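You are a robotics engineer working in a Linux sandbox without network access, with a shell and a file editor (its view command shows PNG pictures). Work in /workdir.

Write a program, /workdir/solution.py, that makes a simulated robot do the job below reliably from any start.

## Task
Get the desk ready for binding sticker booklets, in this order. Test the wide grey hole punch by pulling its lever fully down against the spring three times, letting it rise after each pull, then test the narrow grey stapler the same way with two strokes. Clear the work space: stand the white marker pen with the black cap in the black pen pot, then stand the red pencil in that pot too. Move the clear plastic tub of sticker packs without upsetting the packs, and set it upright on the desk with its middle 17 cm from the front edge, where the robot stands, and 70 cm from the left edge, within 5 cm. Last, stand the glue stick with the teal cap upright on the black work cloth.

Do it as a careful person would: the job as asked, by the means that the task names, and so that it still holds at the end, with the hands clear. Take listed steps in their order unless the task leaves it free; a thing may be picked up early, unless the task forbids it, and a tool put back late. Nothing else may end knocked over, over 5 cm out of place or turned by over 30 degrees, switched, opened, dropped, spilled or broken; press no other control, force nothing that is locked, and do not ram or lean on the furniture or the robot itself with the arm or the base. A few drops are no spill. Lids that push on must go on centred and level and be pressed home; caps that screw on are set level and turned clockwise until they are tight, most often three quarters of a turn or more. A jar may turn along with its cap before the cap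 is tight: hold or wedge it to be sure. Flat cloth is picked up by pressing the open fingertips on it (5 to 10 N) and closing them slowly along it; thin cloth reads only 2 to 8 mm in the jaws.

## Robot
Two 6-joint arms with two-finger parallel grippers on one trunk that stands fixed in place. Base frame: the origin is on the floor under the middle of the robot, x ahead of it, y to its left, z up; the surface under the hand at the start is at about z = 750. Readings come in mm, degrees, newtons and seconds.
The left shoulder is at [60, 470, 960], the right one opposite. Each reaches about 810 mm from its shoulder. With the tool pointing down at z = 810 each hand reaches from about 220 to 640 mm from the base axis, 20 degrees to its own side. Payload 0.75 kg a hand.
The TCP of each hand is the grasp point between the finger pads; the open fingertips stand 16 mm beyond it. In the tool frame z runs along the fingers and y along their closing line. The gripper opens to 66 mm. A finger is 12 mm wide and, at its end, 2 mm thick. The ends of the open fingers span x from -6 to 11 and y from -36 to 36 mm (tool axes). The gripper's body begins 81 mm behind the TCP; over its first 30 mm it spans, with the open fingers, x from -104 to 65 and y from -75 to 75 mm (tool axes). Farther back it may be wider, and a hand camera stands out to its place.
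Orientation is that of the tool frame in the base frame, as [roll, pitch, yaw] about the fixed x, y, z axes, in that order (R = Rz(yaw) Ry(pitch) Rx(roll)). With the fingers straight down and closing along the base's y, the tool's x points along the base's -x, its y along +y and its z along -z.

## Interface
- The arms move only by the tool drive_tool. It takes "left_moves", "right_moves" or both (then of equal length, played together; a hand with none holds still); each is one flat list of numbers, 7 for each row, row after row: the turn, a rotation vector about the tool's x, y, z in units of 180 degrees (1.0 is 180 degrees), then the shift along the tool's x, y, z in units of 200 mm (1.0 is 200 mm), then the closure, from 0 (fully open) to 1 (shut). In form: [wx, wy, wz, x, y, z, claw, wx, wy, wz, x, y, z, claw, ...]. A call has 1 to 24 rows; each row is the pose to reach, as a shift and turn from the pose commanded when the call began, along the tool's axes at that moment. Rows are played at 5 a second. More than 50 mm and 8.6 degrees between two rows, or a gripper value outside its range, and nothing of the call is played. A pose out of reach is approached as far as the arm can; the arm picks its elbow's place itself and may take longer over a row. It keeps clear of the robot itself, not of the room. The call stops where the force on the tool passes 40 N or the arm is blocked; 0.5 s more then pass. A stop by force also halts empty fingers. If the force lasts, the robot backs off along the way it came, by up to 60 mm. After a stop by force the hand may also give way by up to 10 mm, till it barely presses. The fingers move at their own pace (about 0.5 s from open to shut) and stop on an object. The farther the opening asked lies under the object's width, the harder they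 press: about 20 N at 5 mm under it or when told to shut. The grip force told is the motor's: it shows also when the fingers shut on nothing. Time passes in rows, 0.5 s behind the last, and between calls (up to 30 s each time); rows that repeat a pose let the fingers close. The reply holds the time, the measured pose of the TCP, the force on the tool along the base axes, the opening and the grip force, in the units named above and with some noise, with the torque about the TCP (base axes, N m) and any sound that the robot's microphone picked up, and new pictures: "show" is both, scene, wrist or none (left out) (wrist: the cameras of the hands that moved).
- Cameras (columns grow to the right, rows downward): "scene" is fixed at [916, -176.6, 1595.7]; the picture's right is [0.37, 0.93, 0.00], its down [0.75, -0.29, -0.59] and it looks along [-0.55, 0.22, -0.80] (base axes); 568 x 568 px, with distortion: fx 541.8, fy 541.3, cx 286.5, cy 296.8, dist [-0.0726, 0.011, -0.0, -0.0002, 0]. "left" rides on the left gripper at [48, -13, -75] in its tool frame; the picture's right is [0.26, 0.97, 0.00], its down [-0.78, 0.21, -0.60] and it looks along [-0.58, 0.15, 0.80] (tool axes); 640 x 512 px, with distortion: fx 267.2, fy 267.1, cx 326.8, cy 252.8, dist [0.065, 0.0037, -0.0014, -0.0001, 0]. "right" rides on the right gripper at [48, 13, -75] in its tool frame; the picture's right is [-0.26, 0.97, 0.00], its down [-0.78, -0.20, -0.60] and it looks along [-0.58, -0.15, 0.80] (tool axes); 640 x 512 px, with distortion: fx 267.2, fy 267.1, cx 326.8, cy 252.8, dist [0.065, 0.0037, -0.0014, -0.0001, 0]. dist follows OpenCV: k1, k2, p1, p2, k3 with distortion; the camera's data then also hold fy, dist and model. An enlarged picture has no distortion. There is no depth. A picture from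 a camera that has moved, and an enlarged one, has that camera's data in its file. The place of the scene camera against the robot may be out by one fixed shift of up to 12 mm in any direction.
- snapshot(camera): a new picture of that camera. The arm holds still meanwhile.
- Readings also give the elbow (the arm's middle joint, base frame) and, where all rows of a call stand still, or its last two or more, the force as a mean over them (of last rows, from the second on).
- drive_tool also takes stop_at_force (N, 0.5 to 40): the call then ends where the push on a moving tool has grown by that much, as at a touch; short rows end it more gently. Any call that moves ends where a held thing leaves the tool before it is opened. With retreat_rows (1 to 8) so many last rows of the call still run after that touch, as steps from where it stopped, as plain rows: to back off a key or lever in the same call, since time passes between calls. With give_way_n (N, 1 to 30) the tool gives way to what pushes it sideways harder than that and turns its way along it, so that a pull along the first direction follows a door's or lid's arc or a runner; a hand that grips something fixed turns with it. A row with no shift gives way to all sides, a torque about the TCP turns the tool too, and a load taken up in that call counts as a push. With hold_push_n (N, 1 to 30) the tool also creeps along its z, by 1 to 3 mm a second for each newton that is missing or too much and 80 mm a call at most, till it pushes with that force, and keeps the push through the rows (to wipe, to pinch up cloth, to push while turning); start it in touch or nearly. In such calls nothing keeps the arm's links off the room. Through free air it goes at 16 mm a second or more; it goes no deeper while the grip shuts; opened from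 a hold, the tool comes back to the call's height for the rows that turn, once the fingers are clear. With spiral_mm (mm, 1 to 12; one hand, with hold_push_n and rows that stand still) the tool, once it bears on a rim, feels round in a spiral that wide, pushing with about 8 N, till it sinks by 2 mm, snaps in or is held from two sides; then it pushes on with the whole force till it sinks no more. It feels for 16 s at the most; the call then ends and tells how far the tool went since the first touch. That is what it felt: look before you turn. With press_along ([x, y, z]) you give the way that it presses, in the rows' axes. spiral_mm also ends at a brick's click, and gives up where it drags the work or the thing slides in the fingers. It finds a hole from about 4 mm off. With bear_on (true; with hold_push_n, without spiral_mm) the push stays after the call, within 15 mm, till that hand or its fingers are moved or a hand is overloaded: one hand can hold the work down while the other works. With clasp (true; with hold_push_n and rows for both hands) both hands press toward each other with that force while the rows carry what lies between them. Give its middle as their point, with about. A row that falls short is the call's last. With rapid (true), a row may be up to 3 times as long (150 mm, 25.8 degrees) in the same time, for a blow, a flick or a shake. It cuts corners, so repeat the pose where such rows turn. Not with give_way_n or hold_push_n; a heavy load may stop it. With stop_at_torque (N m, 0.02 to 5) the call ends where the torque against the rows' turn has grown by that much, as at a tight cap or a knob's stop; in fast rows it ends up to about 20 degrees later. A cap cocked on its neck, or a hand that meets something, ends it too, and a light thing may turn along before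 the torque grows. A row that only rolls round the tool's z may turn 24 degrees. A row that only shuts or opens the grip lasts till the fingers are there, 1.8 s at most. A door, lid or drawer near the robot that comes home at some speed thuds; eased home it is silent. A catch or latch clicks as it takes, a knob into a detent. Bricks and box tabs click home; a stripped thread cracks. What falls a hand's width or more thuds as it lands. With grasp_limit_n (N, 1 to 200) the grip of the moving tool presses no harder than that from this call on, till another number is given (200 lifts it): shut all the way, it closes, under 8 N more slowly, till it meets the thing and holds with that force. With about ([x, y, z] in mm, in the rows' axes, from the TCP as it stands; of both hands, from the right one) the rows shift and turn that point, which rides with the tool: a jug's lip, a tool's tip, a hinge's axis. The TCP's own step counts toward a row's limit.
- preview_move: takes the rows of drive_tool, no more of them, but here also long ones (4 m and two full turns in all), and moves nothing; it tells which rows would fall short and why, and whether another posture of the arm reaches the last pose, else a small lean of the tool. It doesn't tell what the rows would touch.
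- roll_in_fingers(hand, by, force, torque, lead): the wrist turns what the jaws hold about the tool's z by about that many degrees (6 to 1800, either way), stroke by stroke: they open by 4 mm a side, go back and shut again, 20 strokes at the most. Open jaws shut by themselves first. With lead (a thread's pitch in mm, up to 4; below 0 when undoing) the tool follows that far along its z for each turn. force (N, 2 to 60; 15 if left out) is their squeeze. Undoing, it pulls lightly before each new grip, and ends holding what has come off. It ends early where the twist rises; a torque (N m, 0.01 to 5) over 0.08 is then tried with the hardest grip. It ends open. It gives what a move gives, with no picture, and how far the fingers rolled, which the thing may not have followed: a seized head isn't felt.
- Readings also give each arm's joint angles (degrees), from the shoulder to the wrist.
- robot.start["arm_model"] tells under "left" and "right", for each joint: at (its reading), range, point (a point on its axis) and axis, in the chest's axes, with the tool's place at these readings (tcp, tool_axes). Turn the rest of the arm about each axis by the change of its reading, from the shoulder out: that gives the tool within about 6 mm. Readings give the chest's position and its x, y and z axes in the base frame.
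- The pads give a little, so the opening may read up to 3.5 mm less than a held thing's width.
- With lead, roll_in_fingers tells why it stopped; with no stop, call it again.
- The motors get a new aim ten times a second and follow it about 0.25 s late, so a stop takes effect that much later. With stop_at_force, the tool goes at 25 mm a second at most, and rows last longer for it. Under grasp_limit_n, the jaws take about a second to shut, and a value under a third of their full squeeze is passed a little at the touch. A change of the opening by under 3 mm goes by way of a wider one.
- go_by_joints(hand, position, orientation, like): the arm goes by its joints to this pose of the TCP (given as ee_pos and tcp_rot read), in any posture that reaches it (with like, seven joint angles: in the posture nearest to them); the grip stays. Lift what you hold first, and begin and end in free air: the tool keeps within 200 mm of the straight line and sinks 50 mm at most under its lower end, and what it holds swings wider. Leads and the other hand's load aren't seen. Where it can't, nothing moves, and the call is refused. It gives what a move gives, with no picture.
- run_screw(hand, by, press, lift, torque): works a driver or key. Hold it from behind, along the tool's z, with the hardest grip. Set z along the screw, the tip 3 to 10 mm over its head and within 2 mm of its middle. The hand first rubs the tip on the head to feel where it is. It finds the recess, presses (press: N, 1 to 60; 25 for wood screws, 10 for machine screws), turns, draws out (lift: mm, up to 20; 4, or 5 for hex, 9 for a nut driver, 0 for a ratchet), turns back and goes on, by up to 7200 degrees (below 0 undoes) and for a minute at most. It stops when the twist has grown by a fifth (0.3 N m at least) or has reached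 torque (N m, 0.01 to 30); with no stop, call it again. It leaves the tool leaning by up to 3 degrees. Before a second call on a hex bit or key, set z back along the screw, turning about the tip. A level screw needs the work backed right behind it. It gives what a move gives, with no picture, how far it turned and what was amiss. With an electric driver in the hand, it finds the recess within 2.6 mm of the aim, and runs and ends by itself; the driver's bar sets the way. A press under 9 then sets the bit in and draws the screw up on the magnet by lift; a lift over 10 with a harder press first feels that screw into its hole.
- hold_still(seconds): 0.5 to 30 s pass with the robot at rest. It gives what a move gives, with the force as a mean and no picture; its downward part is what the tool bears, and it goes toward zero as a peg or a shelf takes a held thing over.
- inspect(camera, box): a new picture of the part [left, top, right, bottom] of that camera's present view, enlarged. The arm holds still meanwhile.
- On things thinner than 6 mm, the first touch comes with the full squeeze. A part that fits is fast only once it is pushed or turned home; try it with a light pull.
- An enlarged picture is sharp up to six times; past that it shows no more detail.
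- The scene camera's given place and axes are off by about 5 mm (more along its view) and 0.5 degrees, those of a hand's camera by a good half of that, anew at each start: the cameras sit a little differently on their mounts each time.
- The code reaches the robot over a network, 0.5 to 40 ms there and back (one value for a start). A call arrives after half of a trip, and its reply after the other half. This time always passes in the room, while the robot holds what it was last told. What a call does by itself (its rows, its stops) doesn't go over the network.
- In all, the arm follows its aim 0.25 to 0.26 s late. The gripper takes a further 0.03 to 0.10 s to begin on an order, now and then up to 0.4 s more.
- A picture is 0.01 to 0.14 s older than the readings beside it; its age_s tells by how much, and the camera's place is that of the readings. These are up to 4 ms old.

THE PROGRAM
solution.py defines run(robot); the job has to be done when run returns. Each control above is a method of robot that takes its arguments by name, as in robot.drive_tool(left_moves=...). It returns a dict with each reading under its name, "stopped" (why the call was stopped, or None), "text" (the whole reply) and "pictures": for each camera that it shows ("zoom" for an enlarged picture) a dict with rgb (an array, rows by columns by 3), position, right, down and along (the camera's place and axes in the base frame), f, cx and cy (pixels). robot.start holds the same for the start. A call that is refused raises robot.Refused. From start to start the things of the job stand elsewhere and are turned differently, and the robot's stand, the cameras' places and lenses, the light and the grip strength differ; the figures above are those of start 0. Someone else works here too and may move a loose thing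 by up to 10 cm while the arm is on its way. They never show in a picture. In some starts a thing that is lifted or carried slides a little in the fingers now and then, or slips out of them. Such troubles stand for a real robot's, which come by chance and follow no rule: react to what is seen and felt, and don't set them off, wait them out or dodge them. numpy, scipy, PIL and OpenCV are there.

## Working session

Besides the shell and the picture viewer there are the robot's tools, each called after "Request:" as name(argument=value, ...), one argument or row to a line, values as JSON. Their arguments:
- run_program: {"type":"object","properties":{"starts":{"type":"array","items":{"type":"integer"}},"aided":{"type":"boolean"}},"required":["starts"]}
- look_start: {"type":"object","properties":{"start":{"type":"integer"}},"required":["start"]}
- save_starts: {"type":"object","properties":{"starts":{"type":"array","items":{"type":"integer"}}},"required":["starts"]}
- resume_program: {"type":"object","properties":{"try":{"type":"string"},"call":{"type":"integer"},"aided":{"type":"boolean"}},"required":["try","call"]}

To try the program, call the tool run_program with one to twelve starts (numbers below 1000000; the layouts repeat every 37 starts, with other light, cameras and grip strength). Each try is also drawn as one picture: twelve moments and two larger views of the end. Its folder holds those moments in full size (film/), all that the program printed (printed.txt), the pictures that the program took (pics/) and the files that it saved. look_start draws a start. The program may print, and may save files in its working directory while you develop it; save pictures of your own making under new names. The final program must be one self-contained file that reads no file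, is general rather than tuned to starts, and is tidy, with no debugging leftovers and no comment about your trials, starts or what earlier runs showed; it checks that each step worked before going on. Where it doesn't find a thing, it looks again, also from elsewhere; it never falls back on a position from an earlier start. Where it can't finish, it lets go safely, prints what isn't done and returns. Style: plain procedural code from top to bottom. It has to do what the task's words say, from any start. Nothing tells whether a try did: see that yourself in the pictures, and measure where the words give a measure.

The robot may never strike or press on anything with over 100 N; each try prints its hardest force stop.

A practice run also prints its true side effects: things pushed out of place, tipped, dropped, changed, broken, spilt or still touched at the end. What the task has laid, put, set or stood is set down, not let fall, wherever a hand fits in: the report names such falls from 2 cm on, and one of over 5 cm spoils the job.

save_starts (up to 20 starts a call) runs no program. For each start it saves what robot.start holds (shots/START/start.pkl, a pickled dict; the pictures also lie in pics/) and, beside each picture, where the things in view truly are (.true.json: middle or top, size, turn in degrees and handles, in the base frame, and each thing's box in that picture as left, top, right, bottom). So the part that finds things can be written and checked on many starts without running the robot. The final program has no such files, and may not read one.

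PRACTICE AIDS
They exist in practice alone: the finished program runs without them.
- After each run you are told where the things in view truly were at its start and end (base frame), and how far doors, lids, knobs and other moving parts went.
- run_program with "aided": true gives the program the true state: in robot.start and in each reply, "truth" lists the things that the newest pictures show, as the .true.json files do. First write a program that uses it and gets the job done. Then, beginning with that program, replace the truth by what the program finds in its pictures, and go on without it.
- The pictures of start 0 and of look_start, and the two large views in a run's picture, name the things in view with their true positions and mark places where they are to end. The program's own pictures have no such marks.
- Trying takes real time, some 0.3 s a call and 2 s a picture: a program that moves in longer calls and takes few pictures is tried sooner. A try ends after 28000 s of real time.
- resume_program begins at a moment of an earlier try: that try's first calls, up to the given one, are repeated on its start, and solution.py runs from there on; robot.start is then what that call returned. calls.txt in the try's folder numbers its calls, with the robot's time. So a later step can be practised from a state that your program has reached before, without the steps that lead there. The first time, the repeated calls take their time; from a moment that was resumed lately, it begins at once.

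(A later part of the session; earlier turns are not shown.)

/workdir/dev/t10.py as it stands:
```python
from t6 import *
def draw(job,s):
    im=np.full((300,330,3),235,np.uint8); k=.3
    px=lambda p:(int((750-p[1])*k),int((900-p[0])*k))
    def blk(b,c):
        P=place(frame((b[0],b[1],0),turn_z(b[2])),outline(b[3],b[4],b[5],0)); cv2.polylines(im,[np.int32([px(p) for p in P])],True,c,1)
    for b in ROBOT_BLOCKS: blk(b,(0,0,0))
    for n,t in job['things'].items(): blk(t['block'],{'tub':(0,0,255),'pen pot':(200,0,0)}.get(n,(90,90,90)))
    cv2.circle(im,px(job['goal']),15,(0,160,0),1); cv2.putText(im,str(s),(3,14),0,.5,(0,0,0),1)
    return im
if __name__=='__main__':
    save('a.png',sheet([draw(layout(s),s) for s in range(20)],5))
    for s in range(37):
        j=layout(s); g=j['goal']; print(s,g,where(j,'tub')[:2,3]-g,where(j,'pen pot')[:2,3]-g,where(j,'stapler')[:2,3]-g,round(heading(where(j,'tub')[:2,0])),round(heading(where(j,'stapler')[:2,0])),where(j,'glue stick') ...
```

```bash
cd /workdir/dev; cat parts/65_holding* parts/85_glue* parts/90_run*; cat logger.py build.py
```

```text
# ------------------------------------------------------------------------------------ taking and letting go

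def holds(job):
    """Whether the fingers still stand as far apart as the thing is wide. The tub's weight may pry them open a little."""
    grip = job["grip"]
    if grip is None:
        return False
    return max(0.45, grip["width"] - 5) < opening_of(job, grip["hand"]) < grip["width"] + (11 if grip["name"] == "tub" else 4)


def check_grip(job, stopped=None):
    if not holds(job):
        raise RuntimeError(f"the {job['grip']['name']} is not in the fingers")
    if stopped:
        raise RuntimeError(f"the hand was stopped with the {job['grip']['name']}")


def take(job, name, hand, pose, width, opening, shape, clear):
    """Lower the fingers round a thing, from a height at which they clear it, and shut them.

    The thing's shape is a set of spheres in its own frame.
    """
    set_fingers(job, hand, opening)
    if move(job, hand, shifted(pose, clear * UP), within=1.5):
        raise RuntimeError(f"the hand was stopped over the {name}")
    last_look(job, name, hand)
    if move(job, hand, pose, step=4.0, learn=False) or true_pose(job, hand)[2, 3] - pose[2, 3] > 8:
        raise RuntimeError(f"the fingers did not get round the {name}")
    ease_off(job, hand)
    set_fingers(job, hand, 0)
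    held = np.linalg.inv(true_pose(job, hand)) @ where(job, name)
    TRACE("take", name, difference(pose, true_pose(job, hand)), opening_of(job, hand), job["reading"][hand + "_ft_force"])
    job["grip"] = {"name": name, "hand": hand, "width": width, "opening": opening, "held": held, "shape": shape,
                   "home": true_pose(job, hand)}
    del job["things"][name]
    check_grip(job)


def held_pose(job):
    return true_pose(job, job["grip"]["hand"]) @ job["grip"]["held"]


def load_of(job):
    return carry_balls(job["grip"]["held"], job["grip"]["shape"])


def carry(job, goal, within=None):
    travel(job, job["grip"]["hand"], goal, load_of(job), within)
    check_grip(job)


def lift(job, height):
    hand = job["grip"]["hand"]
    check_grip(job, move(job, hand, tool_at(hand, above(hand, true_pose(job, hand), height)), step=10.0))


def nearest_rest(name, pose):
    """The pose in which a thing would rest on the desk right under this one."""
    rest = max(KINDS[name]["rests"], key=lambda rest: abs(rest[2, 0] - pose[2, 0]) * -1)
    return frame((*pose[:2, 3], rest[2, 3]), rest[:3, :3] if stands(rest) else turn_z(heading(pose[:2, 0])))


def release(job, opening, away):
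    """Open the fingers, note where the thing should have come to rest, and draw the hand off along the given way."""
    grip = job["grip"]
    hand = grip["hand"]
    note(job, grip["name"], nearest_rest(grip["name"], held_pose(job)))
    job["grip"], job[hand]["weight"] = None, 0.0
    set_fingers(job, hand, opening)
    move(job, hand, shifted(true_pose(job, hand), away), step=10.0, learn=False)


def set_down(job, pose):
    """Lower the held thing to the tool pose at which it rests on the desk, and let go."""
    grip = job["grip"]
    hand = grip["hand"]
    touch_down(job, hand, pose)
    job[hand]["weight"] = 0.0
    if bearing(job, hand) < TOUCH - 4:
        move(job, hand, shifted(pose, -0.5 * UP), step=3.0, learn=False, push=2.0)
        ease_off(job, hand)
    TRACE("down", difference(pose, true_pose(job, hand)), job["reading"][hand + "_ft_force"])
    TRUE(job, "sticker tub", "glue stick")
    set_fingers(job, hand, grip["width"] + 5)
    release(job, grip["opening"], 30 * (UP - pose[:3, 2]))


def let_go(job):
    """Put down what is held, open the fingers and take the hands out of the way."""
    grip = job["grip"]
    if holds(job):
        hand = grip["hand"]
        if grip["name"] == "tub":
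            rest = nearest_rest("tub", held_pose(job)) @ np.linalg.inv(grip["held"])
        else:
            rest = grip["home"]
            carry(job, shifted(rest, 25 * UP), within=2.0)
        set_down(job, rest)
    elif grip is not None:
        release(job, grip["opening"], 50 * UP)
    park(job, *SIDE)


# ---------------------------------------------------------------------------------------------- glue stick

CLOTH_XS, CLOTH_YS = np.arange(200, 850, 5.0), np.arange(-800, 801, 5.0)


def cloth_margins(job, views):
    """How far each spot of the desk lies inside the largest black patch, which is the bare part of the cloth."""
    dark = gather(views, "dark", level_grid(CLOTH_XS, CLOTH_YS, DESK + 2))[0]
    black = cv2.morphologyEx(np.uint8(dark > 0.5), cv2.MORPH_CLOSE, np.ones((3, 3)))
    margins = 5 * cv2.distanceTransform(np.pad(black, 1), cv2.DIST_L2, 5)[1:-1, 1:-1]
    patches = cv2.connectedComponents(np.uint8(margins > 10))[1]
    return margins * (patches == patches.flat[margins.argmax()])


def find_cloth(job):
    park(job, *SIDE)
    margins = cloth_margins(job, [look(job, "scene")])
    if margins.max() < 45:
        margins = cloth_margins(job, look_round(job, 15))
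    if margins.max() < 45:
        raise RuntimeError("the work cloth was not found")
    return margins


def cloth_spot(job, hand, margins):
    """A spot well inside the cloth, clear of the things and within easy reach."""
    spots = level_grid(CLOTH_XS, CLOTH_YS, DESK)
    gaps = block_gaps(np.pad(spots.reshape(-1, 3), ((0, 0), (0, 1))), blocks_but(job, "glue stick")).reshape(margins.shape)
    reach = np.linalg.norm((spots - shoulder(hand))[..., :2], axis=-1)
    worth = np.minimum(np.minimum(margins, gaps - 20), 60) - reach / 20 - np.maximum(reach - 510, 0) / 2 - 1e3 * (margins < 25)
    return spots.reshape(-1, 3)[worth.argmax()]


def plan_top_grip(job, name, hand):
    """The hand's pose round the cap of the standing glue stick."""
    cap, options = place(where(job, name), [KINDS[name]["length"] / 2 - 22, 0, 0]), []
    for lean in (0, 15, 30):
        for roll in range(-180, 180, 15):
            pose = frame(cap, pointing(heading(cap - shoulder(hand)), lean, 0) @ turn_z(roll))
            room = min(room_at(job, hand, shifted(pose, rise * UP), 50, name) for rise in (0, 60))
            across = abs(np.sin(np.radians(roll))) * lean
            options.append((min(room, 25) + min(ease(hand, pose), 20) / 2 - lean / 3 - across - abs(roll) / 40, room, pose))
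    _, room, pose = max(options, key=lambda option: option[0])
    if room < 0:
        raise RuntimeError(f"no hand gets at the {name}")
    return hand, pose


def take_glue(job, hand, foot):
    """Take the glue stick by its cap, whether it stands or has fallen over."""
    name = "glue stick"

    def plan(job, name):
        if not stands(where(job, name)):
            raise RuntimeError(f"the {name} has fallen over")
        return plan_top_grip(job, name, hand)

    if stands(where(job, name)):
        _, pose = approach(job, name, plan, 75)
        take(job, name, hand, pose, 2 * KINDS[name]["radius"], 50, rod_shape(name), clear=50)
        job["grip"]["held"][1, 3], job["grip"]["end"] = 0, 1
        lift(job, 25)
    else:
        take_by_end(job, name, hand, foot + 20 * UP)


def plan_standing(job, foot):
    """The azimuth of the fingers at which the held glue stick is best stood on this spot."""
    hand, now, options = job["grip"]["hand"], true_pose(job, job["grip"]["hand"]), []
    for azimuth in range(-180, 180, 10):
        pose = upright_over(job, foot, azimuth)
        room = min(room_at(job, hand, shifted(pose, rise * UP), 50) for rise in (0, 40))
        options.append((min(room, 25) + min(ease(hand, pose), 20) - np.linalg.norm(difference(now, pose)[0]) / 20, room, azimuth))
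    _, room, azimuth = max(options)
    if room < 0:
        raise RuntimeError("the hand cannot get over the cloth")
    return azimuth


def glue_on_cloth(job, margins):
    """Look whether the glue stick stands upright, with the cloth all round it."""
    name = "glue stick"
    park(job, *SIDE)
    look(job, "scene")
    views = [zoom(job, "scene", where(job, name)[:3, 3], 190)] if name in job["things"] else [None]
    if views[0] is None or not spot(job, name, views):
        find_again(job, name)
    x, y = where(job, name)[:2, 3]
    TRUE(job, name)
    return stands(where(job, name)) and margins[np.abs(CLOTH_XS - x).argmin(), np.abs(CLOTH_YS - y).argmin()] > 20


def stand_glue(job):
    if "cloth" not in job:
        job["cloth"] = find_cloth(job)
    if glue_on_cloth(job, job["cloth"]):
        return
    hand = min(SIDE, key=lambda side: np.linalg.norm(shoulder(side) - where(job, "glue stick")[:3, 3]))
    foot = cloth_spot(job, hand, job["cloth"])
    take_glue(job, hand, foot)
    azimuth = plan_standing(job, foot)
    carry(job, upright_over(job, foot + 20 * UP, azimuth), within=2.0)
    set_down(job, upright_over(job, foot + UP, azimuth))
    if not glue_on_cloth(job, job["cloth"]):
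        raise RuntimeError("the glue stick does not stand on the cloth")


# ------------------------------------------------------------------------------------------------- the job

STEPS = [("finding the things", survey, ()),
         ("testing the hole punch", test_lever, ("hole punch", 3)),
         ("testing the stapler", test_lever, ("stapler", 2)),
         ("standing the marker in the pen pot", stand_in_pot, ("marker",)),
         ("standing the pencil in the pen pot", stand_in_pot, ("pencil",)),
         ("moving the tub", move_tub, ()),
         ("standing the glue stick on the cloth", stand_glue, ())]
ATTEMPTS = 6


def attempt(job, step, *arguments):
    """Carry out a step. True if it worked; otherwise say what went wrong."""
    try:
        step(job, *arguments)
        return True
    except (RuntimeError, job["robot"].Refused) as trouble:
        print(f"Trouble: {trouble}.")
        return False


def run(robot):
    job = new_job(robot)
    for number, (_, step, arguments) in enumerate(STEPS):
        for _ in range(ATTEMPTS):
            if attempt(job, let_go) and attempt(job, refresh) and attempt(job, step, *arguments):
                break
        else:
            attempt(job, let_go)
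            print("Not done: " + ", ".join(text for text, _, _ in STEPS[number:]) + ".")
            return
    attempt(job, let_go)
    print("All done.")


import pickle as _pickle, time as _time, traceback as _tb
_LOG=[]; _JOB={}
class _Robot:
    def __init__(s,r):
        s.r=r; s.start=r.start; s.Refused=r.Refused; s.note('start',{},r.start)
    def note(s,name,kw,r):
        d={k:v for k,v in r.items() if k!='pictures'}; d['pictures']={c:{k:v for k,v in p.items() if k!='rgb'} for c,p in r.get('pictures',{}).items()}
        d['call']=name; d['kw']=kw; d['n']=len(_LOG); d['stack']=[f.name for f in _tb.extract_stack()[:-2]][-7:]
        if 'job' in _JOB:
            j=_JOB['job']; d['aim']={h:j[h]['aim'].copy() for h in SIDE}
        _LOG.append(d)
    def __getattr__(s,name):
        def f(**kw):
            r=getattr(s.r,name)(**kw); s.note(name,kw,r); return r
        return f
_print=print; _OUT=[]
def print(*a): _OUT.append(f'[{len(_LOG)-1}] '+' '.join(str(x) for x in a))
TRACE=print
def TRUE(job,*names):
    T=[e for e in _LOG if 'truth' in e]
    for t in (T[-1]['truth'] if T else []):
        if t['name'] in(names or ('marker pen','pencil')): print('   TRUE',t['name'],t.get('centre',t.get('top')),'yaw',t.get('yaw',''),'tilt',t.get('tilt',''),t.get('foot_top_z',''))
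np.set_printoptions(precision=1,suppress=True,linewidth=200)
_new_job=new_job
def new_job(robot):
    _JOB['job']=_new_job(robot); return _JOB['job']
_run=run
def run(robot):
    try: _run(_Robot(robot))
    except Exception: print(_tb.format_exc()); _print('CRASH')
    finally:
        j=_JOB['job']; _LOG[0]['errors']=np.concatenate([j['scene_error']]+[j[h][k] for h in SIDE for k in('offsets','mount_error','base_error')])
        _pickle.dump(_LOG,open('log.pkl','wb')); open('out.txt','w').write('\n'.join(_OUT)+'\n')
import sys,glob
out=''.join(open(f).read() for f in sorted(glob.glob('/workdir/dev/parts/*.py')))
open('/workdir/dev/sol.py','w').write(out)
for f in sys.argv[1:]: out+=open('/workdir/dev/'+f).read()
open('/workdir/solution.py','w').write(out)
```

```bash
cd /workdir/dev; cat parts/70_rods*
```

```text
# ---------------------------------------------------------------------------------------------- lying rods

# A rod is taken near one end with the hand leaning along it, so that a turn of the wrist can stand it up.
END_GRIPS = [(55, 0), (50, 0), (45, 0), (40, 0), (35, 0), (30, 0), (25, 0), (35, 180), (30, 180), (25, 180)]
MIDDLE_GRIPS = [(0, 0), (0, 180), (15, 0), (15, 180), (30, 0), (30, 180)]
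FINGER_CORNERS, PINCH = {0: (11, 0, 16), 180: (-6, 0, 16)}, (2, 0, 12)


def rod_opening(name):
    return 2 * KINDS[name]["radius"] + 20


def rod_grip(name, rod, along, end, lean, roll, cant=0):
    """The tool pose with the fingertips' lower corners on the desk beside a spot of the rod.

    The hand leans along the rod toward the given end, and may be canted to one side.
    """
    axes = Rotation.from_rotvec(cant * rod[:3, 0], degrees=True).as_matrix() @ pointing(heading(-end * rod[:2, 0]), lean, roll)
    corner = np.r_[place(rod, [along, 0, 0])[:2], DESK + KINDS[name]["tip_height"]]
    return frame(corner - axes @ FINGER_CORNERS[roll], axes)


def grip_room(job, name, hand, pose):
    return min(room_at(job, hand, shifted(pose, rise * UP), rod_opening(name), name) for rise in (0, 50))


def best_end_grip(job, name, hand, rod, bound_for):
    """The worth and the tool pose of the best grip at an end of the rod, or None.

    The grip must also let the hand hold the rod upright with its lower tip at the point that it is bound for.
    """
    kind, options = KINDS[name], []
    for (end, inset), (lean, roll) in product(kind["insets"].items(), END_GRIPS):
        pose = rod_grip(name, rod, end * (kind["length"] / 2 - inset), end, lean, roll)
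        upright = frame(bound_for + (kind["length"] - inset) * UP, pointing(heading(bound_for - shoulder(hand)), 90 - lean, 180))
        spare = solve_joints(hand, upright @ frame((0, 0, -16)))[2] - 36
        room = grip_room(job, name, hand, pose) if spare > 0 else 0
        if room > 3:
            worth = min(lean, kind["best_lean"]) + min(room, 8) + min(ease(hand, pose), 12) + min(spare, 24) / 2
            options.append((worth - inset, pose))
    return max(options, key=lambda option: option[0], default=None)


def plan_relay(job, name, taker, bound_for):
    """A grip near the rod's middle, and a tool pose that lays it where the taker can get it by an end; or None."""
    rod, grips = where(job, name), []
    for hand, along, end, (lean, roll), cant in product(SIDE, (0, -0.3, 0.3), (1, -1), MIDDLE_GRIPS, (0, -15, 15)):
        pose = rod_grip(name, rod, along * KINDS[name]["length"], end, lean, roll, cant)
        room = grip_room(job, name, hand, pose)
        if room > 0:
            cost = lean + 20 * abs(along) + 0.6 * abs(cant) - min(room, 15) - min(ease(hand, pose), 10)
            grips.append((cost, hand, pose))
    places = [frame((x, y, rod[2, 3]), turn_z(yaw)) for x in range(280, 520, 30) for y in range(-560, 561, 40)
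              for yaw in range(0, 360, 30)]
    places.sort(key=lambda new: np.linalg.norm(new[:3, 3] - rod[:3, 3]) + angle_between(new[:3, 0], rod[:3, 0]) / 2)
    for new in places if grips else []:
        if block_gaps(carry_balls(new, rod_shape(name)), blocks_but(job, name)).min() < 25:
            continue
        grip = best_end_grip(job, name, taker, new, bound_for)
        if grip is not None and grip[0] > KINDS[name]["good_grip"] + 4:
            for _, hand, pose in sorted(grips, key=lambda option: option[0]):
                if grip_room(job, name, hand, new @ np.linalg.inv(rod) @ pose) > 8:
                    return hand, pose, new @ np.linalg.inv(rod) @ pose
    return None


def rod_shape(name):
    half, radius = KINDS[name]["length"] / 2, KINDS[name]["radius"]
    return rod_balls([radius - half, 0, 0], [half - radius, 0, 0], radius + 1)


def take_rod(job, name, hand, pose):
    width = 2 * KINDS[name]["radius"]
    take(job, name, hand, pose, width, rod_opening(name), rod_shape(name), clear=width + 6)
    held = job["grip"]["held"]
    along = unit(held[:3, 0] * [1, 0, 1])
    job["grip"]["held"] = frame(held[:3, 3] * [1, 0, 1], np.c_[along, [0, 1, 0], np.cross(along, [0, 1, 0])])
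    lift(job, 40)


def take_by_end(job, name, taker, bound_for):
    """Pick a lying rod up by an end; where it lies awkwardly, lay it somewhere better first."""
    def plan(job, name):
        grip = best_end_grip(job, name, taker, where(job, name), bound_for)
        awkward = grip is None or grip[0] < KINDS[name]["good_grip"] and not relaid
        job["relay"] = plan_relay(job, name, taker, bound_for) if awkward else None
        if job["relay"] is None and grip is None:
            raise RuntimeError(f"no hand gets at the {name}")
        return (taker, grip[1]) if job["relay"] is None else job["relay"][:2]

    for relaid in (False, True, True):
        hand, pose = approach(job, name, plan, 55)
        end = np.sign(place(np.linalg.inv(where(job, name)), place(pose, PINCH))[0])
        take_rod(job, name, hand, pose)
        if job["relay"] is None:
            job["grip"]["end"] = end
            return
        carry(job, shifted(job["relay"][2], 25 * UP), within=2.0)
        set_down(job, shifted(job["relay"][2], 1.5 * UP))
    raise RuntimeError(f"the {name} could not be taken by an end")


def tip_in_tool(job):
    """The frame at the free tip of the held rod, with its z up the rod, in the tool's frame."""
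    grip = job["grip"]
    return grip["held"] @ frame((-grip["end"] * KINDS[grip["name"]]["length"] / 2, 0, 0), turn_y(90 * grip["end"]))


def upright_over(job, tip, azimuth):
    """The tool pose that holds the rod upright with its tip here and the fingers pointing toward the azimuth."""
    tool = np.linalg.inv(tip_in_tool(job))
    return frame(tip, turn_z(azimuth - heading(tool[:2, 2]))) @ tool


def measure_held(job, views):
    """Fit the held rod, which may have swung or slid between the pads, to the pictures. True if they show it."""
    grip, kind = job["grip"], KINDS[job["grip"]["name"]]
    tool, look_of = true_pose(job, grip["hand"]), kind.get("held_look", kind["look"])
    pinch, expected = frame(place(tool, PINCH), tool[:3, :3]), held_pose(job)

    def worth(poses):
        held = np.linalg.inv(pinch) @ poses
        moved = (np.linalg.inv(poses) @ pinch - np.linalg.inv(expected) @ pinch)[:, :3, 3]
        strain = np.c_[held[:, 1, 3] / 2, held[:, 1, 0] / 0.025, moved[:, 0] / 5, np.hypot(*moved[:, 1:].T) / 2.5]
        return (2 * likeness(views, look_of, poses) + 3 * sharpness(views, kind["flanks"], poses)
                - 0.06 * np.log1p(strain ** 2).sum(1))

    guesses = np.array([pinch @ frame(axes=turn_y(swing)) @ np.linalg.inv(pinch) @ expected @ frame((slide, 0, 0))
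                        for swing in np.arange(-40, 40, 1.0) for slide in range(-20, 21, 5)])
    rod, _ = refine(worth, guesses[worth(guesses).argmax()], (1, 1, 0, 2, 2, 2), 9)
    seen = likeness(views, look_of, rod[None])[0] > 0.1 and sharpness(views, kind["flanks"], rod[None])[0] > 0.48
    TRACE("held", seen, likeness(views, look_of, rod[None]) * 10, sharpness(views, kind["flanks"], rod[None]) * 10, difference(expected, rod), "tip", (rod @ np.linalg.inv(grip["held"]) @ tip_in_tool(job))[:3, 3], "axis", rod[:2, 0] * 57.3)
    if seen:
        grip["held"] = np.linalg.inv(tool) @ rod
    return seen


# ------------------------------------------------------------------------------------------------- pen pot

POT_RADIUS, POT_FLOOR, POT_RIM, OVER_POT = 37.0, 4.0, 98.0, 195.0
# The thin pens lean on the rim: colour, radius, length, distance of the foot and of the top from the middle.
POT_PENS = [("yellow", 4, 172, 22, 42), ("green", 4, 172, 22, 42), ("blue", 5.5, 142, 19, 37),
            ("red", 5.5, 142, 19, 37), ("dark", 5.5, 142, 19, 37)]
# The upper part of a standing marker, from its top down: with a red plug, with a black plug or with a black cap.
MARKER_TOPS = {
    "red": [("red", 1.0, sleeve(0, 5, 6, 3)), ("red", -0.7, sleeve(-4, 10, 14, 3)), ("light", 0.4, sleeve(12, 40, 5, 3))],
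    1: [("dark", 0.6, sleeve(0, 6, 6, 3)), ("dark", -0.4, sleeve(-4, 10, 14, 3)), ("light", 0.6, sleeve(10, 45, 6, 4)),
        ("light", -0.4, sleeve(10, 45, 14, 4))],
    -1: [("dark", 1.0, sleeve(2, 48, 6)), ("dark", -0.7, sleeve(-4, 40, 14)), ("light", 0.3, sleeve(54, 75, 5, 3))]}


def watch_pot(job, hand):
    """Bring a hand to where its camera sees the pot and the air over it from the side."""
    pot = where(job, "pen pot")[:3, 3]
    away = (pot - shoulder(hand)) * [1, 1, 0]
    spot_xy = shoulder(hand) + unit(away) * min(np.linalg.norm(away) - 360, 640)
    travel(job, hand, frame((*spot_xy[:2], DESK + 290), pointing(heading(away), 42, 0)))
    look(job, hand)


def pot_views(job, watcher, top):
    """Enlarged pictures of the pot, up to this height, from the scene camera and from the watching hand."""
    middle = np.r_[where(job, "pen pot")[:2, 3], (DESK + top) / 2]
    views = [zoom(job, camera, middle, (top - DESK) / 2 + 45) for camera in ("scene", watcher)]
    return [view for view in views if view is not None]


def marker_top(job, views, look_of, others):
    """The pose (x down the marker, from its top) at which a marker of this look stands in the pot, and its fit."""
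    pot = where(job, "pen pot")[:3, 3]

    def worth(poses):
        slant = np.degrees(np.hypot(poses[:, 0, 0], poses[:, 1, 0]))
        return likeness(views, look_of, poses) + 2 * sharpness(views, flanks(2, 75, 8.5), poses) - 0.03 * np.log1p(slant ** 2)

    spots = [pot + [x, y, 0] for x in range(-33, 34, 3) for y in range(-33, 34, 3) if np.hypot(x, y) < 35]
    poses = np.array([frame(spot_xy + 139 * UP, turn_y(90)) for spot_xy in spots
                      if all(np.linalg.norm(spot_xy[:2] - other[:2, 3]) > 15 for other in others)])
    top, _ = refine(partial(likeness, views, look_of), poses[likeness(views, look_of, poses).argmax()], (3, 3, 0, 2, 2, 1), 4)
    downs = [unit(foot + POT_FLOOR * UP - top[:3, 3]) for foot in spots if np.linalg.norm(foot - pot) < 30]
    poses = np.array([frame(top[:3, 3], turn_z(heading(down)) @ turn_y(angle_between(down, UP) - 90)) for down in downs])
    top, _ = refine(worth, poses[worth(poses).argmax()], (1.5, 1.5, 0, 1.5, 1.5, 1), 6)
    return top, likeness(views, look_of, top[None])[0]


def pot_contents(job, views):
    """Spheres along each thing that stands in the pot, measured from the middle of the pot."""
    pot, contents, tops = where(job, "pen pot"), {}, []
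    for colour, radius, length, foot, top in POT_PENS:
        leaning = frame((foot, 0, 4), turn_y(np.degrees(np.arcsin((top - foot) / length)) - 90))
        poses = np.array([pot @ frame(axes=turn_z(azimuth)) @ leaning for azimuth in range(0, 360, 3)])
        look_of = [(colour, 1.0, sleeve(80, length - 22, radius / 2)), (colour, -0.7, sleeve(80, length - 22, 2 * radius))]
        fits = likeness(views, look_of, poses)
        TRACE("pen", colour, fits.argmax() * 3, round(float(fits.max()), 2))
        if fits.max() > 0.15:
            contents[colour + " pen"] = carry_balls(poses[fits.argmax()], rod_balls([0, 0, 0], [length - radius, 0, 0], radius))
    for name, key in (("red marker", "red"), ("marker", job["potted"].get("marker"))):
        if key is not None:
            top, fit = marker_top(job, views, MARKER_TOPS[key], tops)
            TRACE("top", key, top[:3, 3] - pot[:3, 3], top[:3, 0] * 57.3, round(float(fit), 2))
            if fit > 0.25:
                tops.append(top)
                contents[name] = carry_balls(top, rod_balls([7, 0, 0], [126, 0, 0], 9.0))
    return {name: balls - np.r_[pot[:3, 3], 0] for name, balls in contents.items()}


def study_pot(job, watcher):
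    """Find the pot and what stands in it, with the other hand out of the way. Gives the pictures."""
    park(job, OTHER[watcher])
    for _ in range(3):
        watch_pot(job, watcher)
        before, views = where(job, "pen pot")[:3, 3], pot_views(job, watcher, DESK + 180)
        if not spot(job, "pen pot", views):
            find_again(job, "pen pot")
        elif np.linalg.norm(where(job, "pen pot")[:3, 3] - before) < 30:
            job["contents"] = pot_contents(job, views)
            return views
    raise RuntimeError("the pen pot does not stay in its place")


def pencil_in_pot(job, views, red_pen):
    """Whether a second red rod, apart from the red pen, rises out of the pot."""
    pot, spots = where(job, "pen pot")[:3, 3], np.array([[x, y, 0] for x in range(-44, 45, 4) for y in range(-44, 45, 4)])
    tops = spots[np.linalg.norm(spots, axis=1) < 46] + 148 * UP
    if red_pen is not None:
        tops = tops[np.linalg.norm(tops - red_pen[-1, :3], axis=1) > 11]
    slants = [turn_z(azimuth) @ turn_y(90 + slant) for slant in (3, 9, 15) for azimuth in range(0, 360, 45)]
    poses = np.array([frame(pot + top, axes) for top in tops for axes in slants])
    look_of = [("red", 1.0, sleeve(0, 45, 2, 3)), ("red", -0.7, sleeve(0, 45, 8, 3))]
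    best, fit = refine(partial(likeness, views, look_of), poses[likeness(views, look_of, poses).argmax()], (2, 2, 0, 1, 1, 0), 4)
    TRACE("pencil top", best[:3, 3] - pot, round(float(fit), 2))
    return fit > 0.45


def free_spots(contents, radius, floor):
    """A few of the spots in the pot at which an upright rod reaches down this far most freely, with their gaps."""
    spots = np.array([[x, y, 0] for x in np.arange(-33, 33, 1.5) for y in np.arange(-33, 33, 1.5)])
    beside = contents[contents[:, 2] > floor - 4]
    gaps = (np.linalg.norm(spots[:, None, :2] - beside[:, :2], axis=-1) - beside[:, 3]).min(1)
    gaps, chosen = np.minimum(gaps, POT_RADIUS - np.linalg.norm(spots, axis=1)) - radius, []
    for _ in range(12):
        chosen.append((spots[gaps.argmax()], gaps.max()))
        gaps[np.linalg.norm(spots - chosen[-1][0], axis=1) < 2.5] = -99
    return chosen


def plan_entry(job, refused):
    """Where in the pot to stand the held rod, how low to let go and where the fingers point, so as to touch nothing."""
    grip, pot = job["grip"], where(job, "pen pot")[:3, 3]
    hand, options = grip["hand"], []
    contents = np.concatenate([np.c_[outline(0, 0, POT_RADIUS + 3, 97), np.full(48, 3)], *job["contents"].values(), *refused])
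    tall = contents[contents[:, 2] > 90]
    tall[:, 3] += 3 * (tall[:, 2] > 150)
    entries = [(spot, gap, drop) for drop in (4, 9, 15) for spot, gap in free_spots(contents, grip["width"] / 2, POT_FLOOR + drop)]
    for azimuth in range(-180, 180, 6):
        low, high = (upright_over(job, pot + height * UP, azimuth) for height in (POT_FLOOR, OVER_POT))
        room = min(room_at(job, hand, pose, grip["width"], "pen pot") for pose in (low, high))
        if room > 5 and straight_way(hand, [high, low]):
            fingers = carry_balls(shifted(low, -pot), np.r_[finger_balls(grip["width"]), finger_balls(grip["width"] + 6), HAND_BALLS])
            comfort = min(ease(hand, low), ease(hand, high), 20) / 3 + min(room, 25) / 5
            for spot, gap, drop in entries:
                finger_gap = ball_gap(fingers + [*spot[:2], drop, 0], tall)
                worth = 2 * min(gap, 4) + min(gap, 9) / 2 + min(finger_gap, 7) + comfort - drop / 4
                options.append((worth, spot, POT_FLOOR + drop, azimuth, gap, finger_gap))
    if not options:
        raise RuntimeError("the hand cannot get over the pen pot")
    TRACE("entry", max(options, key=lambda option: option[0]), len(options))
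    return max(options, key=lambda option: option[0])[1:4]


def tip_pose(job):
    return true_pose(job, job["grip"]["hand"]) @ tip_in_tool(job)


def line_up(job, watcher, refused):
    """Hold the rod upright over the freest spot of the pot. Gives that spot, how low to let go, and the azimuth."""
    length = KINDS[job["grip"]["name"]]["length"]
    for _ in range(5):
        before = where(job, "pen pot")[:3, 3]
        entry, floor, azimuth = plan_entry(job, refused)
        carry(job, upright_over(job, before + entry + OVER_POT * UP, azimuth))
        views = pot_views(job, watcher, DESK + OVER_POT + length)
        if not spot(job, "pen pot", views):
            raise RuntimeError("the pen pot is not where it was")
        if not measure_held(job, views):
            raise RuntimeError("the held rod is not to be seen")
        if np.linalg.norm(where(job, "pen pot")[:3, 3] - before) > 12:
            watch_pot(job, watcher)
            job["contents"] = pot_contents(job, pot_views(job, watcher, DESK + 180))
        elif angle_between(tip_pose(job)[:3, 2], UP) < 8:
            return entry, floor, azimuth
    raise RuntimeError("the rod could not be lined up over the pen pot")


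def lower_into_pot(job, watcher, entry, floor, azimuth):
    """Lower the rod in stages, looking at it and the pot after each. True if its tip has got down into the pot."""
    hand, length = job["grip"]["hand"], KINDS[job["grip"]["name"]]["length"]
    pot = where(job, "pen pot")[:3, 3]
    for height in (153, POT_RIM):
        goal = pot + entry + height * UP
        stopped = move(job, hand, upright_over(job, goal, azimuth), within=1.5, step=6.0)
        check_grip(job)
        views = pot_views(job, watcher, goal[2] + length)
        seen = measure_held(job, views)
        TRACE("at", tip_pose(job)[:3, 3] - goal, job["reading"][hand + "_ft_force"])
        TRUE(job)
        moved = np.linalg.norm(settle_on_desk(views, KINDS["pen pot"], where(job, "pen pot"))[0][:3, 3] - pot) > 8 \
            or likeness(views, KINDS["pen pot"]["look"], where(job, "pen pot")[None])[0] < 0.25
        if stopped or moved or seen and (np.linalg.norm(tip_pose(job)[:3, 3] - goal) > 14
                                         or angle_between(tip_pose(job)[:3, 2], UP) > 12):
            return False
    for height in (70, 44):
        move(job, hand, upright_over(job, pot + entry + height * UP, azimuth), step=5.0)
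        TRACE("stage", tip_pose(job)[:3, 3] - pot - entry, job["reading"][hand + "_ft_force"])
        if tip_pose(job)[2, 3] > DESK + height + 10:
            return False
    move(job, hand, upright_over(job, pot + entry + floor * UP, azimuth), step=5.0, learn=False)
    check_grip(job)
    TRACE("bottom", tip_pose(job)[:3, 3] - pot - entry, job["reading"][hand + "_ft_force"])
    pot_views(job, watcher, DESK + 200); TRUE(job)
    return tip_pose(job)[2, 3] < DESK + POT_FLOOR + 25


def insert(job, watcher):
    grip, refused = job["grip"], []
    hand = grip["hand"]
    for _ in range(4):
        entry, floor, azimuth = line_up(job, watcher, refused)
        if lower_into_pot(job, watcher, entry, floor, azimuth):
            job["potted"][grip["name"]] = grip["end"]
            release(job, grip["width"] + 6, -50 * true_pose(job, hand)[:3, 2] + 15 * UP)
            del job["things"][grip["name"]]
            return
        refused.append(np.array([[*entry[:2], 100, 2]]))
        move(job, hand, shifted(true_pose(job, hand), (DESK + OVER_POT - tip_pose(job)[2, 3]) * UP), step=10.0)
    raise RuntimeError(f"the {grip['name']} does not go down into the pot")


def stand_in_pot(job, name):
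    hand = min(SIDE, key=lambda side: np.linalg.norm(shoulder(side) - where(job, "pen pot")[:3, 3]))
    if name not in job["potted"]:
        if "contents" not in job:
            study_pot(job, OTHER[hand])
        take_by_end(job, name, hand, where(job, "pen pot")[:3, 3] + OVER_POT * UP)
        TRUE(job)
        watch_pot(job, OTHER[hand])
        insert(job, OTHER[hand])
    red_pen = job["contents"].get("red pen")
    views = study_pot(job, OTHER[hand])
    TRUE(job)
    if not (pencil_in_pot(job, views, red_pen) if name == "pencil" else name in job["contents"]) \
            and spot(job, name, look_round(job, 15)):
        del job["potted"][name]
        raise RuntimeError(f"the {name} is not in the pot")
```

```bash
cd /workdir/dev; cat parts/80_tub*; cat common.py t6.py t12.py t18.py
```

```text
# ----------------------------------------------------------------------------------------------------- tub

# The packs lean away from the front wall, which leaves room to pinch that wall from above.
TUB_WALL, TUB_RIM, WALL_THICKNESS = 73.0, 66.0, 3.0
TUB_SHAPE = np.c_[outline(89, 53.5, 15, 6, 40), np.full(40, 6)]
TUB_SAG, TUB_WEIGHT = 6.0, 6.5


def wall_grip(tub, along, depth, fingers, side):
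    """The tool pose astride the tub's front wall, with the fingers pointing this way."""
    across = side * unit(tub[:3, 1] - (tub[:3, 1] @ fingers) * fingers)
    return frame(place(tub, [along, TUB_WALL, TUB_RIM - depth]), np.c_[np.cross(across, fingers), across, fingers])


def wall_room(job, hand, pose, opening):
    """How far the hand stays from the other things, and its body from the top of the tub."""
    body = carry_balls(pose, HAND_BALLS)
    return min(min(room_at(job, hand, shifted(pose, rise * UP), opening, "tub") for rise in (0, 45)),
               (body[:, 2] - body[:, 3]).min() - DESK - TUB_RIM)


def pinches(job, least_ease):
    """The grips by which the tub can be carried level, each as worth, hand and pose; the best comes first."""
    tub, options = where(job, "tub"), []
    for hand in SIDE:
        for lean in range(-30, 31, 10):
            for side in (1, -1):
                fingers = unit(tub[:3, :3] @ np.tan(np.radians([lean, -TUB_SAG, -45])))
                pose = wall_grip(tub, 0, 34, fingers, side)
                room = wall_room(job, hand, pose, 26)
                if room > 4 and ease(hand, pose) > least_ease:
                    options.append((min(room, 15) + min(ease(hand, pose), 20) - abs(lean) / 2, hand, pose))
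    return sorted(options, key=lambda option: -option[0])


def best_pull(job, hand, pose):
    """The worth and the shift of the best pull from a pose. It runs through the tub's middle, so as not to turn it."""
    tub, options = where(job, "tub"), [(-999.0, np.zeros(3))]
    for length in (70, 100, 130):
        way = length * unit((pose[:3, 3] - tub[:3, 3]) * [1, 1, 0])
        room = min(wall_room(job, hand, shifted(pose, part * way), 36) for part in (0, 0.5, 1))
        gap = min(block_gaps(carry_balls(shifted(tub, part * way), TUB_SHAPE), blocks_but(job, "tub")).min()
                  for part in (0.3, 0.6, 0.9))
        reach = np.linalg.norm(place(tub, [0, TUB_WALL, 0]) + way - shoulder(hand))
        if min(room, gap) > 4:
            options.append((min(room, 15) + min(gap, 25) - max(reach, 520) / 4, way))
    return max(options, key=lambda option: option[0])


def pulls(job):
    """The poses, with open fingers astride the front wall, from which a leaning hand can draw the tub nearer."""
    tub, options = where(job, "tub"), []
    for hand in SIDE:
        for along, lean, side in product(range(-50, 51, 25), (25, 32, 39, 46), (1, -1)):
            fingers = pointing(heading(tub[:3, 3] - shoulder(hand)), lean, 0)[:, 2]
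            pose = shifted(wall_grip(tub, along, 19, fingers, side), 2 * tub[:3, 1])
            worth, way = best_pull(job, hand, pose)
            if way.any():
                options.append((worth + 2 * min(ease(hand, pose), 14) - lean / 4, hand, pose))
    return sorted(options, key=lambda option: -option[0])


def first_of(options):
    if not options:
        raise RuntimeError("no hand gets at the tub")
    return options[0][1:]


def pull_nearer(job):
    hand, pose = approach(job, "tub", lambda job, name: first_of(pulls(job)), 70)
    way, back = best_pull(job, hand, pose)[1], -50 * pose[:3, 2]
    set_fingers(job, hand, 36)
    stopped = move(job, hand, shifted(pose, back), within=2.0)
    last_look(job, "tub", hand)
    if stopped or move(job, hand, pose, step=6.0, learn=False) or true_pose(job, hand)[2, 3] - pose[2, 3] > 8:
        raise RuntimeError("the fingers did not get over the tub's wall")
    move(job, hand, shifted(pose, way), step=7.0, learn=False)
    drawn = (true_pose(job, hand)[:3, 3] - pose[:3, 3]) * [1, 1, 0]
    drawn -= 14 * unit(drawn)
    TRACE("pulled", way, drawn, true_pose(job, hand)[2, 3] - pose[2, 3], job["reading"]["stopped"], job["reading"][hand + "_ft_force"])
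    note(job, "tub", shifted(where(job, "tub"), drawn))
    move(job, hand, shifted(pose, drawn), step=6.0, learn=False)
    move(job, hand, shifted(pose, drawn + back), step=10.0)


def plan_tub_way(job, hand, pose, height):
    """The tool poses that take the tub, raised by this much, between the things to its goal, or None.

    The cheapest way is sought on a grid of shifts and turns; nearness to a thing and a stretched arm cost extra.
    """
    tub, blocks = where(job, "tub"), blocks_but(job, "tub")
    middle, to_goal = tub[:3, 3], (job["tub_goal"] - tub[:3, 3])[:2]
    xs, ys = (10.0 * np.arange(min(far // 10, 0) - 8, max(far // 10, 0) + 9) for far in to_goal)
    turns, shifts = np.arange(-120, 121, 6), level_grid(xs, ys, 0)
    balls = np.r_[carry_balls(tub, TUB_SHAPE), carry_balls(pose, np.r_[finger_balls(10)[2::2], HAND_BALLS])]

    def turned(turn):
        return frame(middle, turn_z(turn)) @ frame(-middle)

    def gaps_at(turn, offsets):
        moved = carry_balls(turned(turn), balls) + np.pad(offsets.reshape(-1, 1, 3), ((0, 0), (0, 0), (0, 1)))
        return block_gaps(moved.reshape(-1, 4), blocks).reshape(*offsets.shape[:-1], -1).min(-1)

    def crowding(gaps):
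        return (np.maximum(28 - gaps, 0) / 3) ** 2 + 1e3 * (gaps < -2)

    gaps = np.stack([gaps_at(turn, shifts + height * UP) for turn in turns], -1)
    wrists = np.array([place(turned(turn) @ pose, [0, 0, -HAND_LENGTH]) for turn in turns])
    reach = np.linalg.norm(shifts[:, :, None] + wrists - shoulder(hand), axis=-1)
    extra = crowding(gaps) + np.maximum(np.abs(reach - 360) - 165, 0) ** 2 / 10
    off = np.linalg.norm(shifts[..., :2] - to_goal, axis=-1)
    ends, near = np.full(gaps.shape, 1e9), off < 30
    ends[near] = off[near, None] ** 2 / 2 + 8 * crowding(np.stack([gaps_at(turn, shifts[near]) for turn in turns], -1))
    steps = 10 * np.linalg.norm(np.indices((3, 3, 3)) - 1, axis=0)
    cost = ends
    for _ in range(110):
        cost = np.minimum(cost, grey_erosion(cost, structure=-steps, mode="nearest") + extra)
    nodes = [(int(np.abs(xs).argmin()), int(np.abs(ys).argmin()), len(turns) // 2)]
    padded = np.pad(cost, 1, constant_values=1e9)
    while cost[nodes[-1]] < ends[nodes[-1]]:
        around = padded[tuple(slice(k, k + 3) for k in nodes[-1])] + steps
        around[1, 1, 1] = np.inf
        nodes.append(tuple(np.add(nodes[-1], np.unravel_index(around.argmin(), around.shape)) - 1))
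    stations = np.array([[xs[i], ys[j], turns[k]] for i, j, k in nodes[:1] * 2 + nodes + nodes[-1:] * 2])
    nudges, tightest = level_grid(np.arange(-6, 7, 2), np.arange(-6, 7, 2), height).reshape(-1, 3), []
    for _ in range(3):
        stations = uniform_filter1d(stations, 3, axis=0, mode="nearest")
        tightest = []
        for station in stations[3:]:
            near = np.array([gaps_at(station[2] + turn, nudges + [*station[:2], 0]) for turn in (-2, 0, 2)])
            worth = np.minimum(near, 14) - 0.2 * np.linalg.norm(nudges[:, :2], axis=1) - [[0.6], [0], [0.6]]
            k, i = np.unravel_index(worth.argmax(), worth.shape)
            station += [*nudges[i, :2], 2 * k - 2]
            tightest.append(near[k, i])
    TRACE("way", hand, height, len(nodes), round(cost[nodes[0]]), "gap", round(min(gaps[node] for node in nodes)), np.round(tightest).astype(int), "end", off[nodes[-1][:2]], turns[nodes[-1][2]], "reach", round(max(reach[node] for node in nodes)))
    if min(tightest) < 2 or ends[nodes[-1]] > 2e3:
        return None
    return [shifted(turned(turn) @ pose, [x, y, height]) for x, y, turn in stations]


def plan_carry(job):
    """A pinch, a height and a way for the tub: just over the desk if it fits through there, else over the stapler."""
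    for height in (16, 95):
        for _, hand, pose in pinches(job, 4)[:4]:
            way = plan_tub_way(job, hand, pose, height)
            if way is not None and straight_way(hand, way) is not None:
                return hand, pose, height, way
    raise RuntimeError("there is no way for the tub")


def carry_tub(job):
    approach(job, "tub", lambda job, name: first_of(pinches(job, 4)), 80)
    hand, pose, height, way = plan_carry(job)
    park(job, OTHER[hand])
    travel(job, hand, shifted(pose, 80 * UP))
    take(job, "tub", hand, pose, WALL_THICKNESS, 22, TUB_SHAPE, clear=58)
    job[hand]["weight"] = TUB_WEIGHT
    check_grip(job, move(job, hand, way[0], step=4.0, learn=False))
    zoom(job, "scene", held_pose(job)[:3, 3], 200); TRACE("lifted", true_pose(job, hand)[:3, 3] - way[0][:3, 3], job["reading"][hand + "_ft_force"]); TRUE(job, "sticker tub")
    for part in np.array_split(np.array(way), len(way) // 14 + 1):
        joints = straight_way(hand, [true_pose(job, hand), *part])
        check_grip(job, joints is None or follow(job, hand, joints, learn=False))
        job["tub_front"] = held_pose(job)[:3, 1]
        zoom(job, "scene", held_pose(job)[:3, 3], 200); TRACE("carry", true_pose(job, hand)[:3, 3] - part[-1][:3, 3], held_pose(job)[:3, 3], heading(held_pose(job)[:2, 0]), opening_of(job, hand)); TRUE(job, "sticker tub")
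    set_down(job, shifted(way[-1], -height * UP))


def tub_at_goal(job):
    """Look whether the tub stands upright at its goal, with room to spare for the error of the measure."""
    park(job, *SIDE)
    look(job, "scene")
    views = [zoom(job, "scene", where(job, "tub")[:3, 3], 240)] if "tub" in job["things"] else [None]
    if views[0] is None or not spot(job, "tub", views):
        find_again(job, "tub")
    TRACE("off", where(job, "tub")[:3, 3] - job["tub_goal"]); TRUE(job, "sticker tub")
    return np.linalg.norm((where(job, "tub")[:3, 3] - job["tub_goal"])[:2]) < 33


def move_tub(job):
    if tub_at_goal(job):
        return
    for least_ease in (13, 8, 4):
        if not pinches(job, least_ease) and pulls(job):
            pull_nearer(job)
    carry_tub(job)
    if not tub_at_goal(job):
        raise RuntimeError("the tub does not stand at its goal")
import pickle, json, numpy as np, cv2
def load(s):
    d=pickle.load(open(f'/workdir/shots/{s}/start.pkl','rb'))
    return d
def truth(s):
    out=[]
    seen=set()
    for c in ['scene','left','right']:
        try: t=json.load(open(f'/workdir/shots/{s}/pics/000_{c}.true.json'))['things']
        except Exception: continue
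        for x in t:
            key=(x['name'],tuple(x.get('centre',x.get('top'))))
            if key not in seen:
                seen.add(key); out.append(x)
    return out
def save(name,rgb): cv2.imwrite('/workdir/viz/'+name,np.ascontiguousarray(rgb[...,::-1]))
def sheet(ims,cols):
    h=max(i.shape[0] for i in ims); w=max(i.shape[1] for i in ims)
    rows=(len(ims)+cols-1)//cols
    o=np.zeros((rows*h,cols*w,3),np.uint8)
    for k,i in enumerate(ims):
        o[k//cols*h:k//cols*h+i.shape[0],k%cols*w:k%cols*w+i.shape[1]]=i
    return o
import glob,os
def runlog(d):
    L=pickle.load(open(f'/workdir/runs/{d}/log.pkl','rb'))
    files={c:sorted(glob.glob(f'/workdir/runs/{d}/pics/*_{c}.png'),key=lambda f:int(os.path.basename(f).split('_')[0])) for c in('left','right','scene','zoom')}
    for e in L:
        for c,p in e['pictures'].items():
            p['file']=files[c].pop(0); p['rgb']=np.ascontiguousarray(cv2.imread(p['file'])[...,::-1])
    return L
from t2 import *
def layout(s):
    T={}
    for t in truth(s):
        if t.get('tilt',0)<20 and not(t['name']=='pen pot' and 'centre' in t): T.setdefault(t['name'],t)
    if 'pencil' not in T: T['pencil']={'centre':(247,360,754),'yaw':-66}
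    if 'hole punch' not in T: T['hole punch']={'centre':np.add(T['hole punch lever']['centre'],[10,0,0]),'yaw':-90}
    if 'stapler' not in T: T['stapler']={'centre':T['stapler arm']['centre'],'yaw':-90}
    if 'sticker tub' not in T: T['sticker tub']={'centre':np.add(T['desk front strip']['top'],[364,27,0]),'yaw':-135}
    if 'pen pot' not in T: T['pen pot']={'top':{28:(546,254,754),33:(543,388,754),15:(580,350,754)}[s]}
    job=new_job(R0(load(s)))
    for n in NAMES:
        c,y=tpose(T,n); k=KINDS[n]; p=shifted(frame(k['rests'][0][:3,3],turn_z(y or 0)@k['rests'][0][:3,:3]),[c[0],c[1],0]); put(job,n,p)
    d=T['desk front strip']['top']; job['goal']=np.array([d[0]-125+170,d[1]+200])
    b=where(job,'tub')@frame((0,185 if where(job,'tub')[0,1]>0 else -185,0)); job['keep_out']=[(*b[:2,3],heading(b[:2,0]),220,100,0,860)]
    return job
def put(job,n,p):
    f=KINDS[n]['footprint'] if p[2,0]<.5 else (0,0,13,97)
    job['things'][n]={'pose':p,'block':(*p[:2,3],heading(p[:2,0]),*f[:3],750+f[3])}
def options(job,name,hand='left'):
    k=KINDS[name]; rod=job['things'][name]['pose']; pot=job['things']['pen pot']['pose'][:3,3]; out=[]
    for end in(1,-1):
        inset=14 if name=='marker' else (18 if end==1 else 26)
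        for lean,roll in((50,0),(45,0),(40,0),(35,0),(30,0),(20,0),(35,180),(30,180),(20,180)):
            R=pointing(heading(-end*rod[:2,0]),lean,roll); g=place(rod,[end*(k['length']/2-inset),0,0]); g[2]=751
            pose=frame(g-R@[6 if roll==0 else -6,0,16],R); q=reach_joints(hand,pose)
            if q is None or reach_joints(hand,shifted(pose,45*UP)) is None: continue
            b=arm_balls(hand,q,2*k['radius']+16); gap=min(block_gaps(b,blocks_but(job,name)).min(),(b[14:,2]-b[14:,3]).min()-750)
            n=0
            for az in range(-180,180,10):
                R2=pointing(az,90-lean,180-roll); p2=frame(pot+[0,0,k['length']],R2)
                if all(reach_joints(hand,shifted(p2,h*UP)) is not None for h in(0,90,180)): n+=1
            out.append((end,lean,roll,round(gap),n))
    return out
if __name__=='__main__':
  for s in range(37):
    job=layout(s)
    for n in('marker','pencil'):
        o=[x for x in options(job,n) if x[3]>3 and x[4]>0]; best={}
        for x in o: best.setdefault((x[0],x[2]),x)
        print('%2d %s'%(s,n[0]),' '.join('e%+d %d/%d g%d n%d;'%x for x in best.values()),end=' ' if n=='marker' else '\n')
from t10 import *
import t2
TRACE=print
for f in (pulls,): f.__globals__['TRACE']=lambda *a:print('  ',*a)
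ims=[]
for s in map(int,sys.argv[1:]):
    job=layout(s); job['tub_goal']=np.r_[job['goal'],750]
    for n in('marker','pencil'): del job['things'][n]
    note(job,'tub',where(job,'tub')); b=where(job,'tub')@frame((0,-185,0)); job['keep_out']=[(*b[:2,3],heading(b[:2,0]),220,100,0,860)]
    im=draw(job,s); t=time.time()
    for le in (13,8,4):
      if not pinches(job,le) and pulls(job):
        h,p=first_of(pulls(job)); w=best_pull(job,h,p)[1]; print(s,'pull',h,w,'lean',round(angle_between(p[:3,2],-UP)),solve_joints(h,p)); note(job,'tub',shifted(where(job,'tub'),w*.8))
    try: h,p,z,way=plan_carry(job)
    except RuntimeError as e: print(e); ims.append(im); continue
    J=np.array(straight_way(h,way)); print(s,'carry',h,z,'lean',round(angle_between(p[:3,2],-UP)),J.min(0),J.max(0),'%.1fs'%(time.time()-t))
    held=np.linalg.inv(p)@where(job,'tub'); px=lambda p:(int((750-p[1])*.3),int((900-p[0])*.3))
    for w in way[::8]+way[-1:]:
        cv2.polylines(im,[np.int32([px(q) for q in place(w@held,outline(89,53.5,21,0))])],True,(200,120,0),1); cv2.circle(im,px(w[:3,3]),2,(0,0,0),-1)
    ims.append(im)
save('a.png',sheet(ims,4))
from t10 import *
pulls.__globals__['TRACE']=lambda *a:print('  ',*a)
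job=layout(0); job['tub_goal']=np.r_[job['goal'],750]
for n in('marker','pencil'): del job['things'][n]
note(job,'tub',where(job,'tub')); b=where(job,'tub')@frame((0,-185,0)); job['keep_out']=[(*b[:2,3],heading(b[:2,0]),220,100,0,860)]
note(job,'tub',shifted(where(job,'tub'),[-78,37,0]))
for w,h,p in pinches(job,4):
    t=time.time(); way=plan_tub_way(job,h,p,16); 
    if way is not None and w>34: print(np.array([[*q[:2,3],heading(q[:2,0])] for q in way]).T.round().astype(int))
    print(round(w),h,(p[:3,2]*57).round(),p[:3,0].round(1),way is not None and straight_way(h,way) is not None,round(time.time()-t,1))
```

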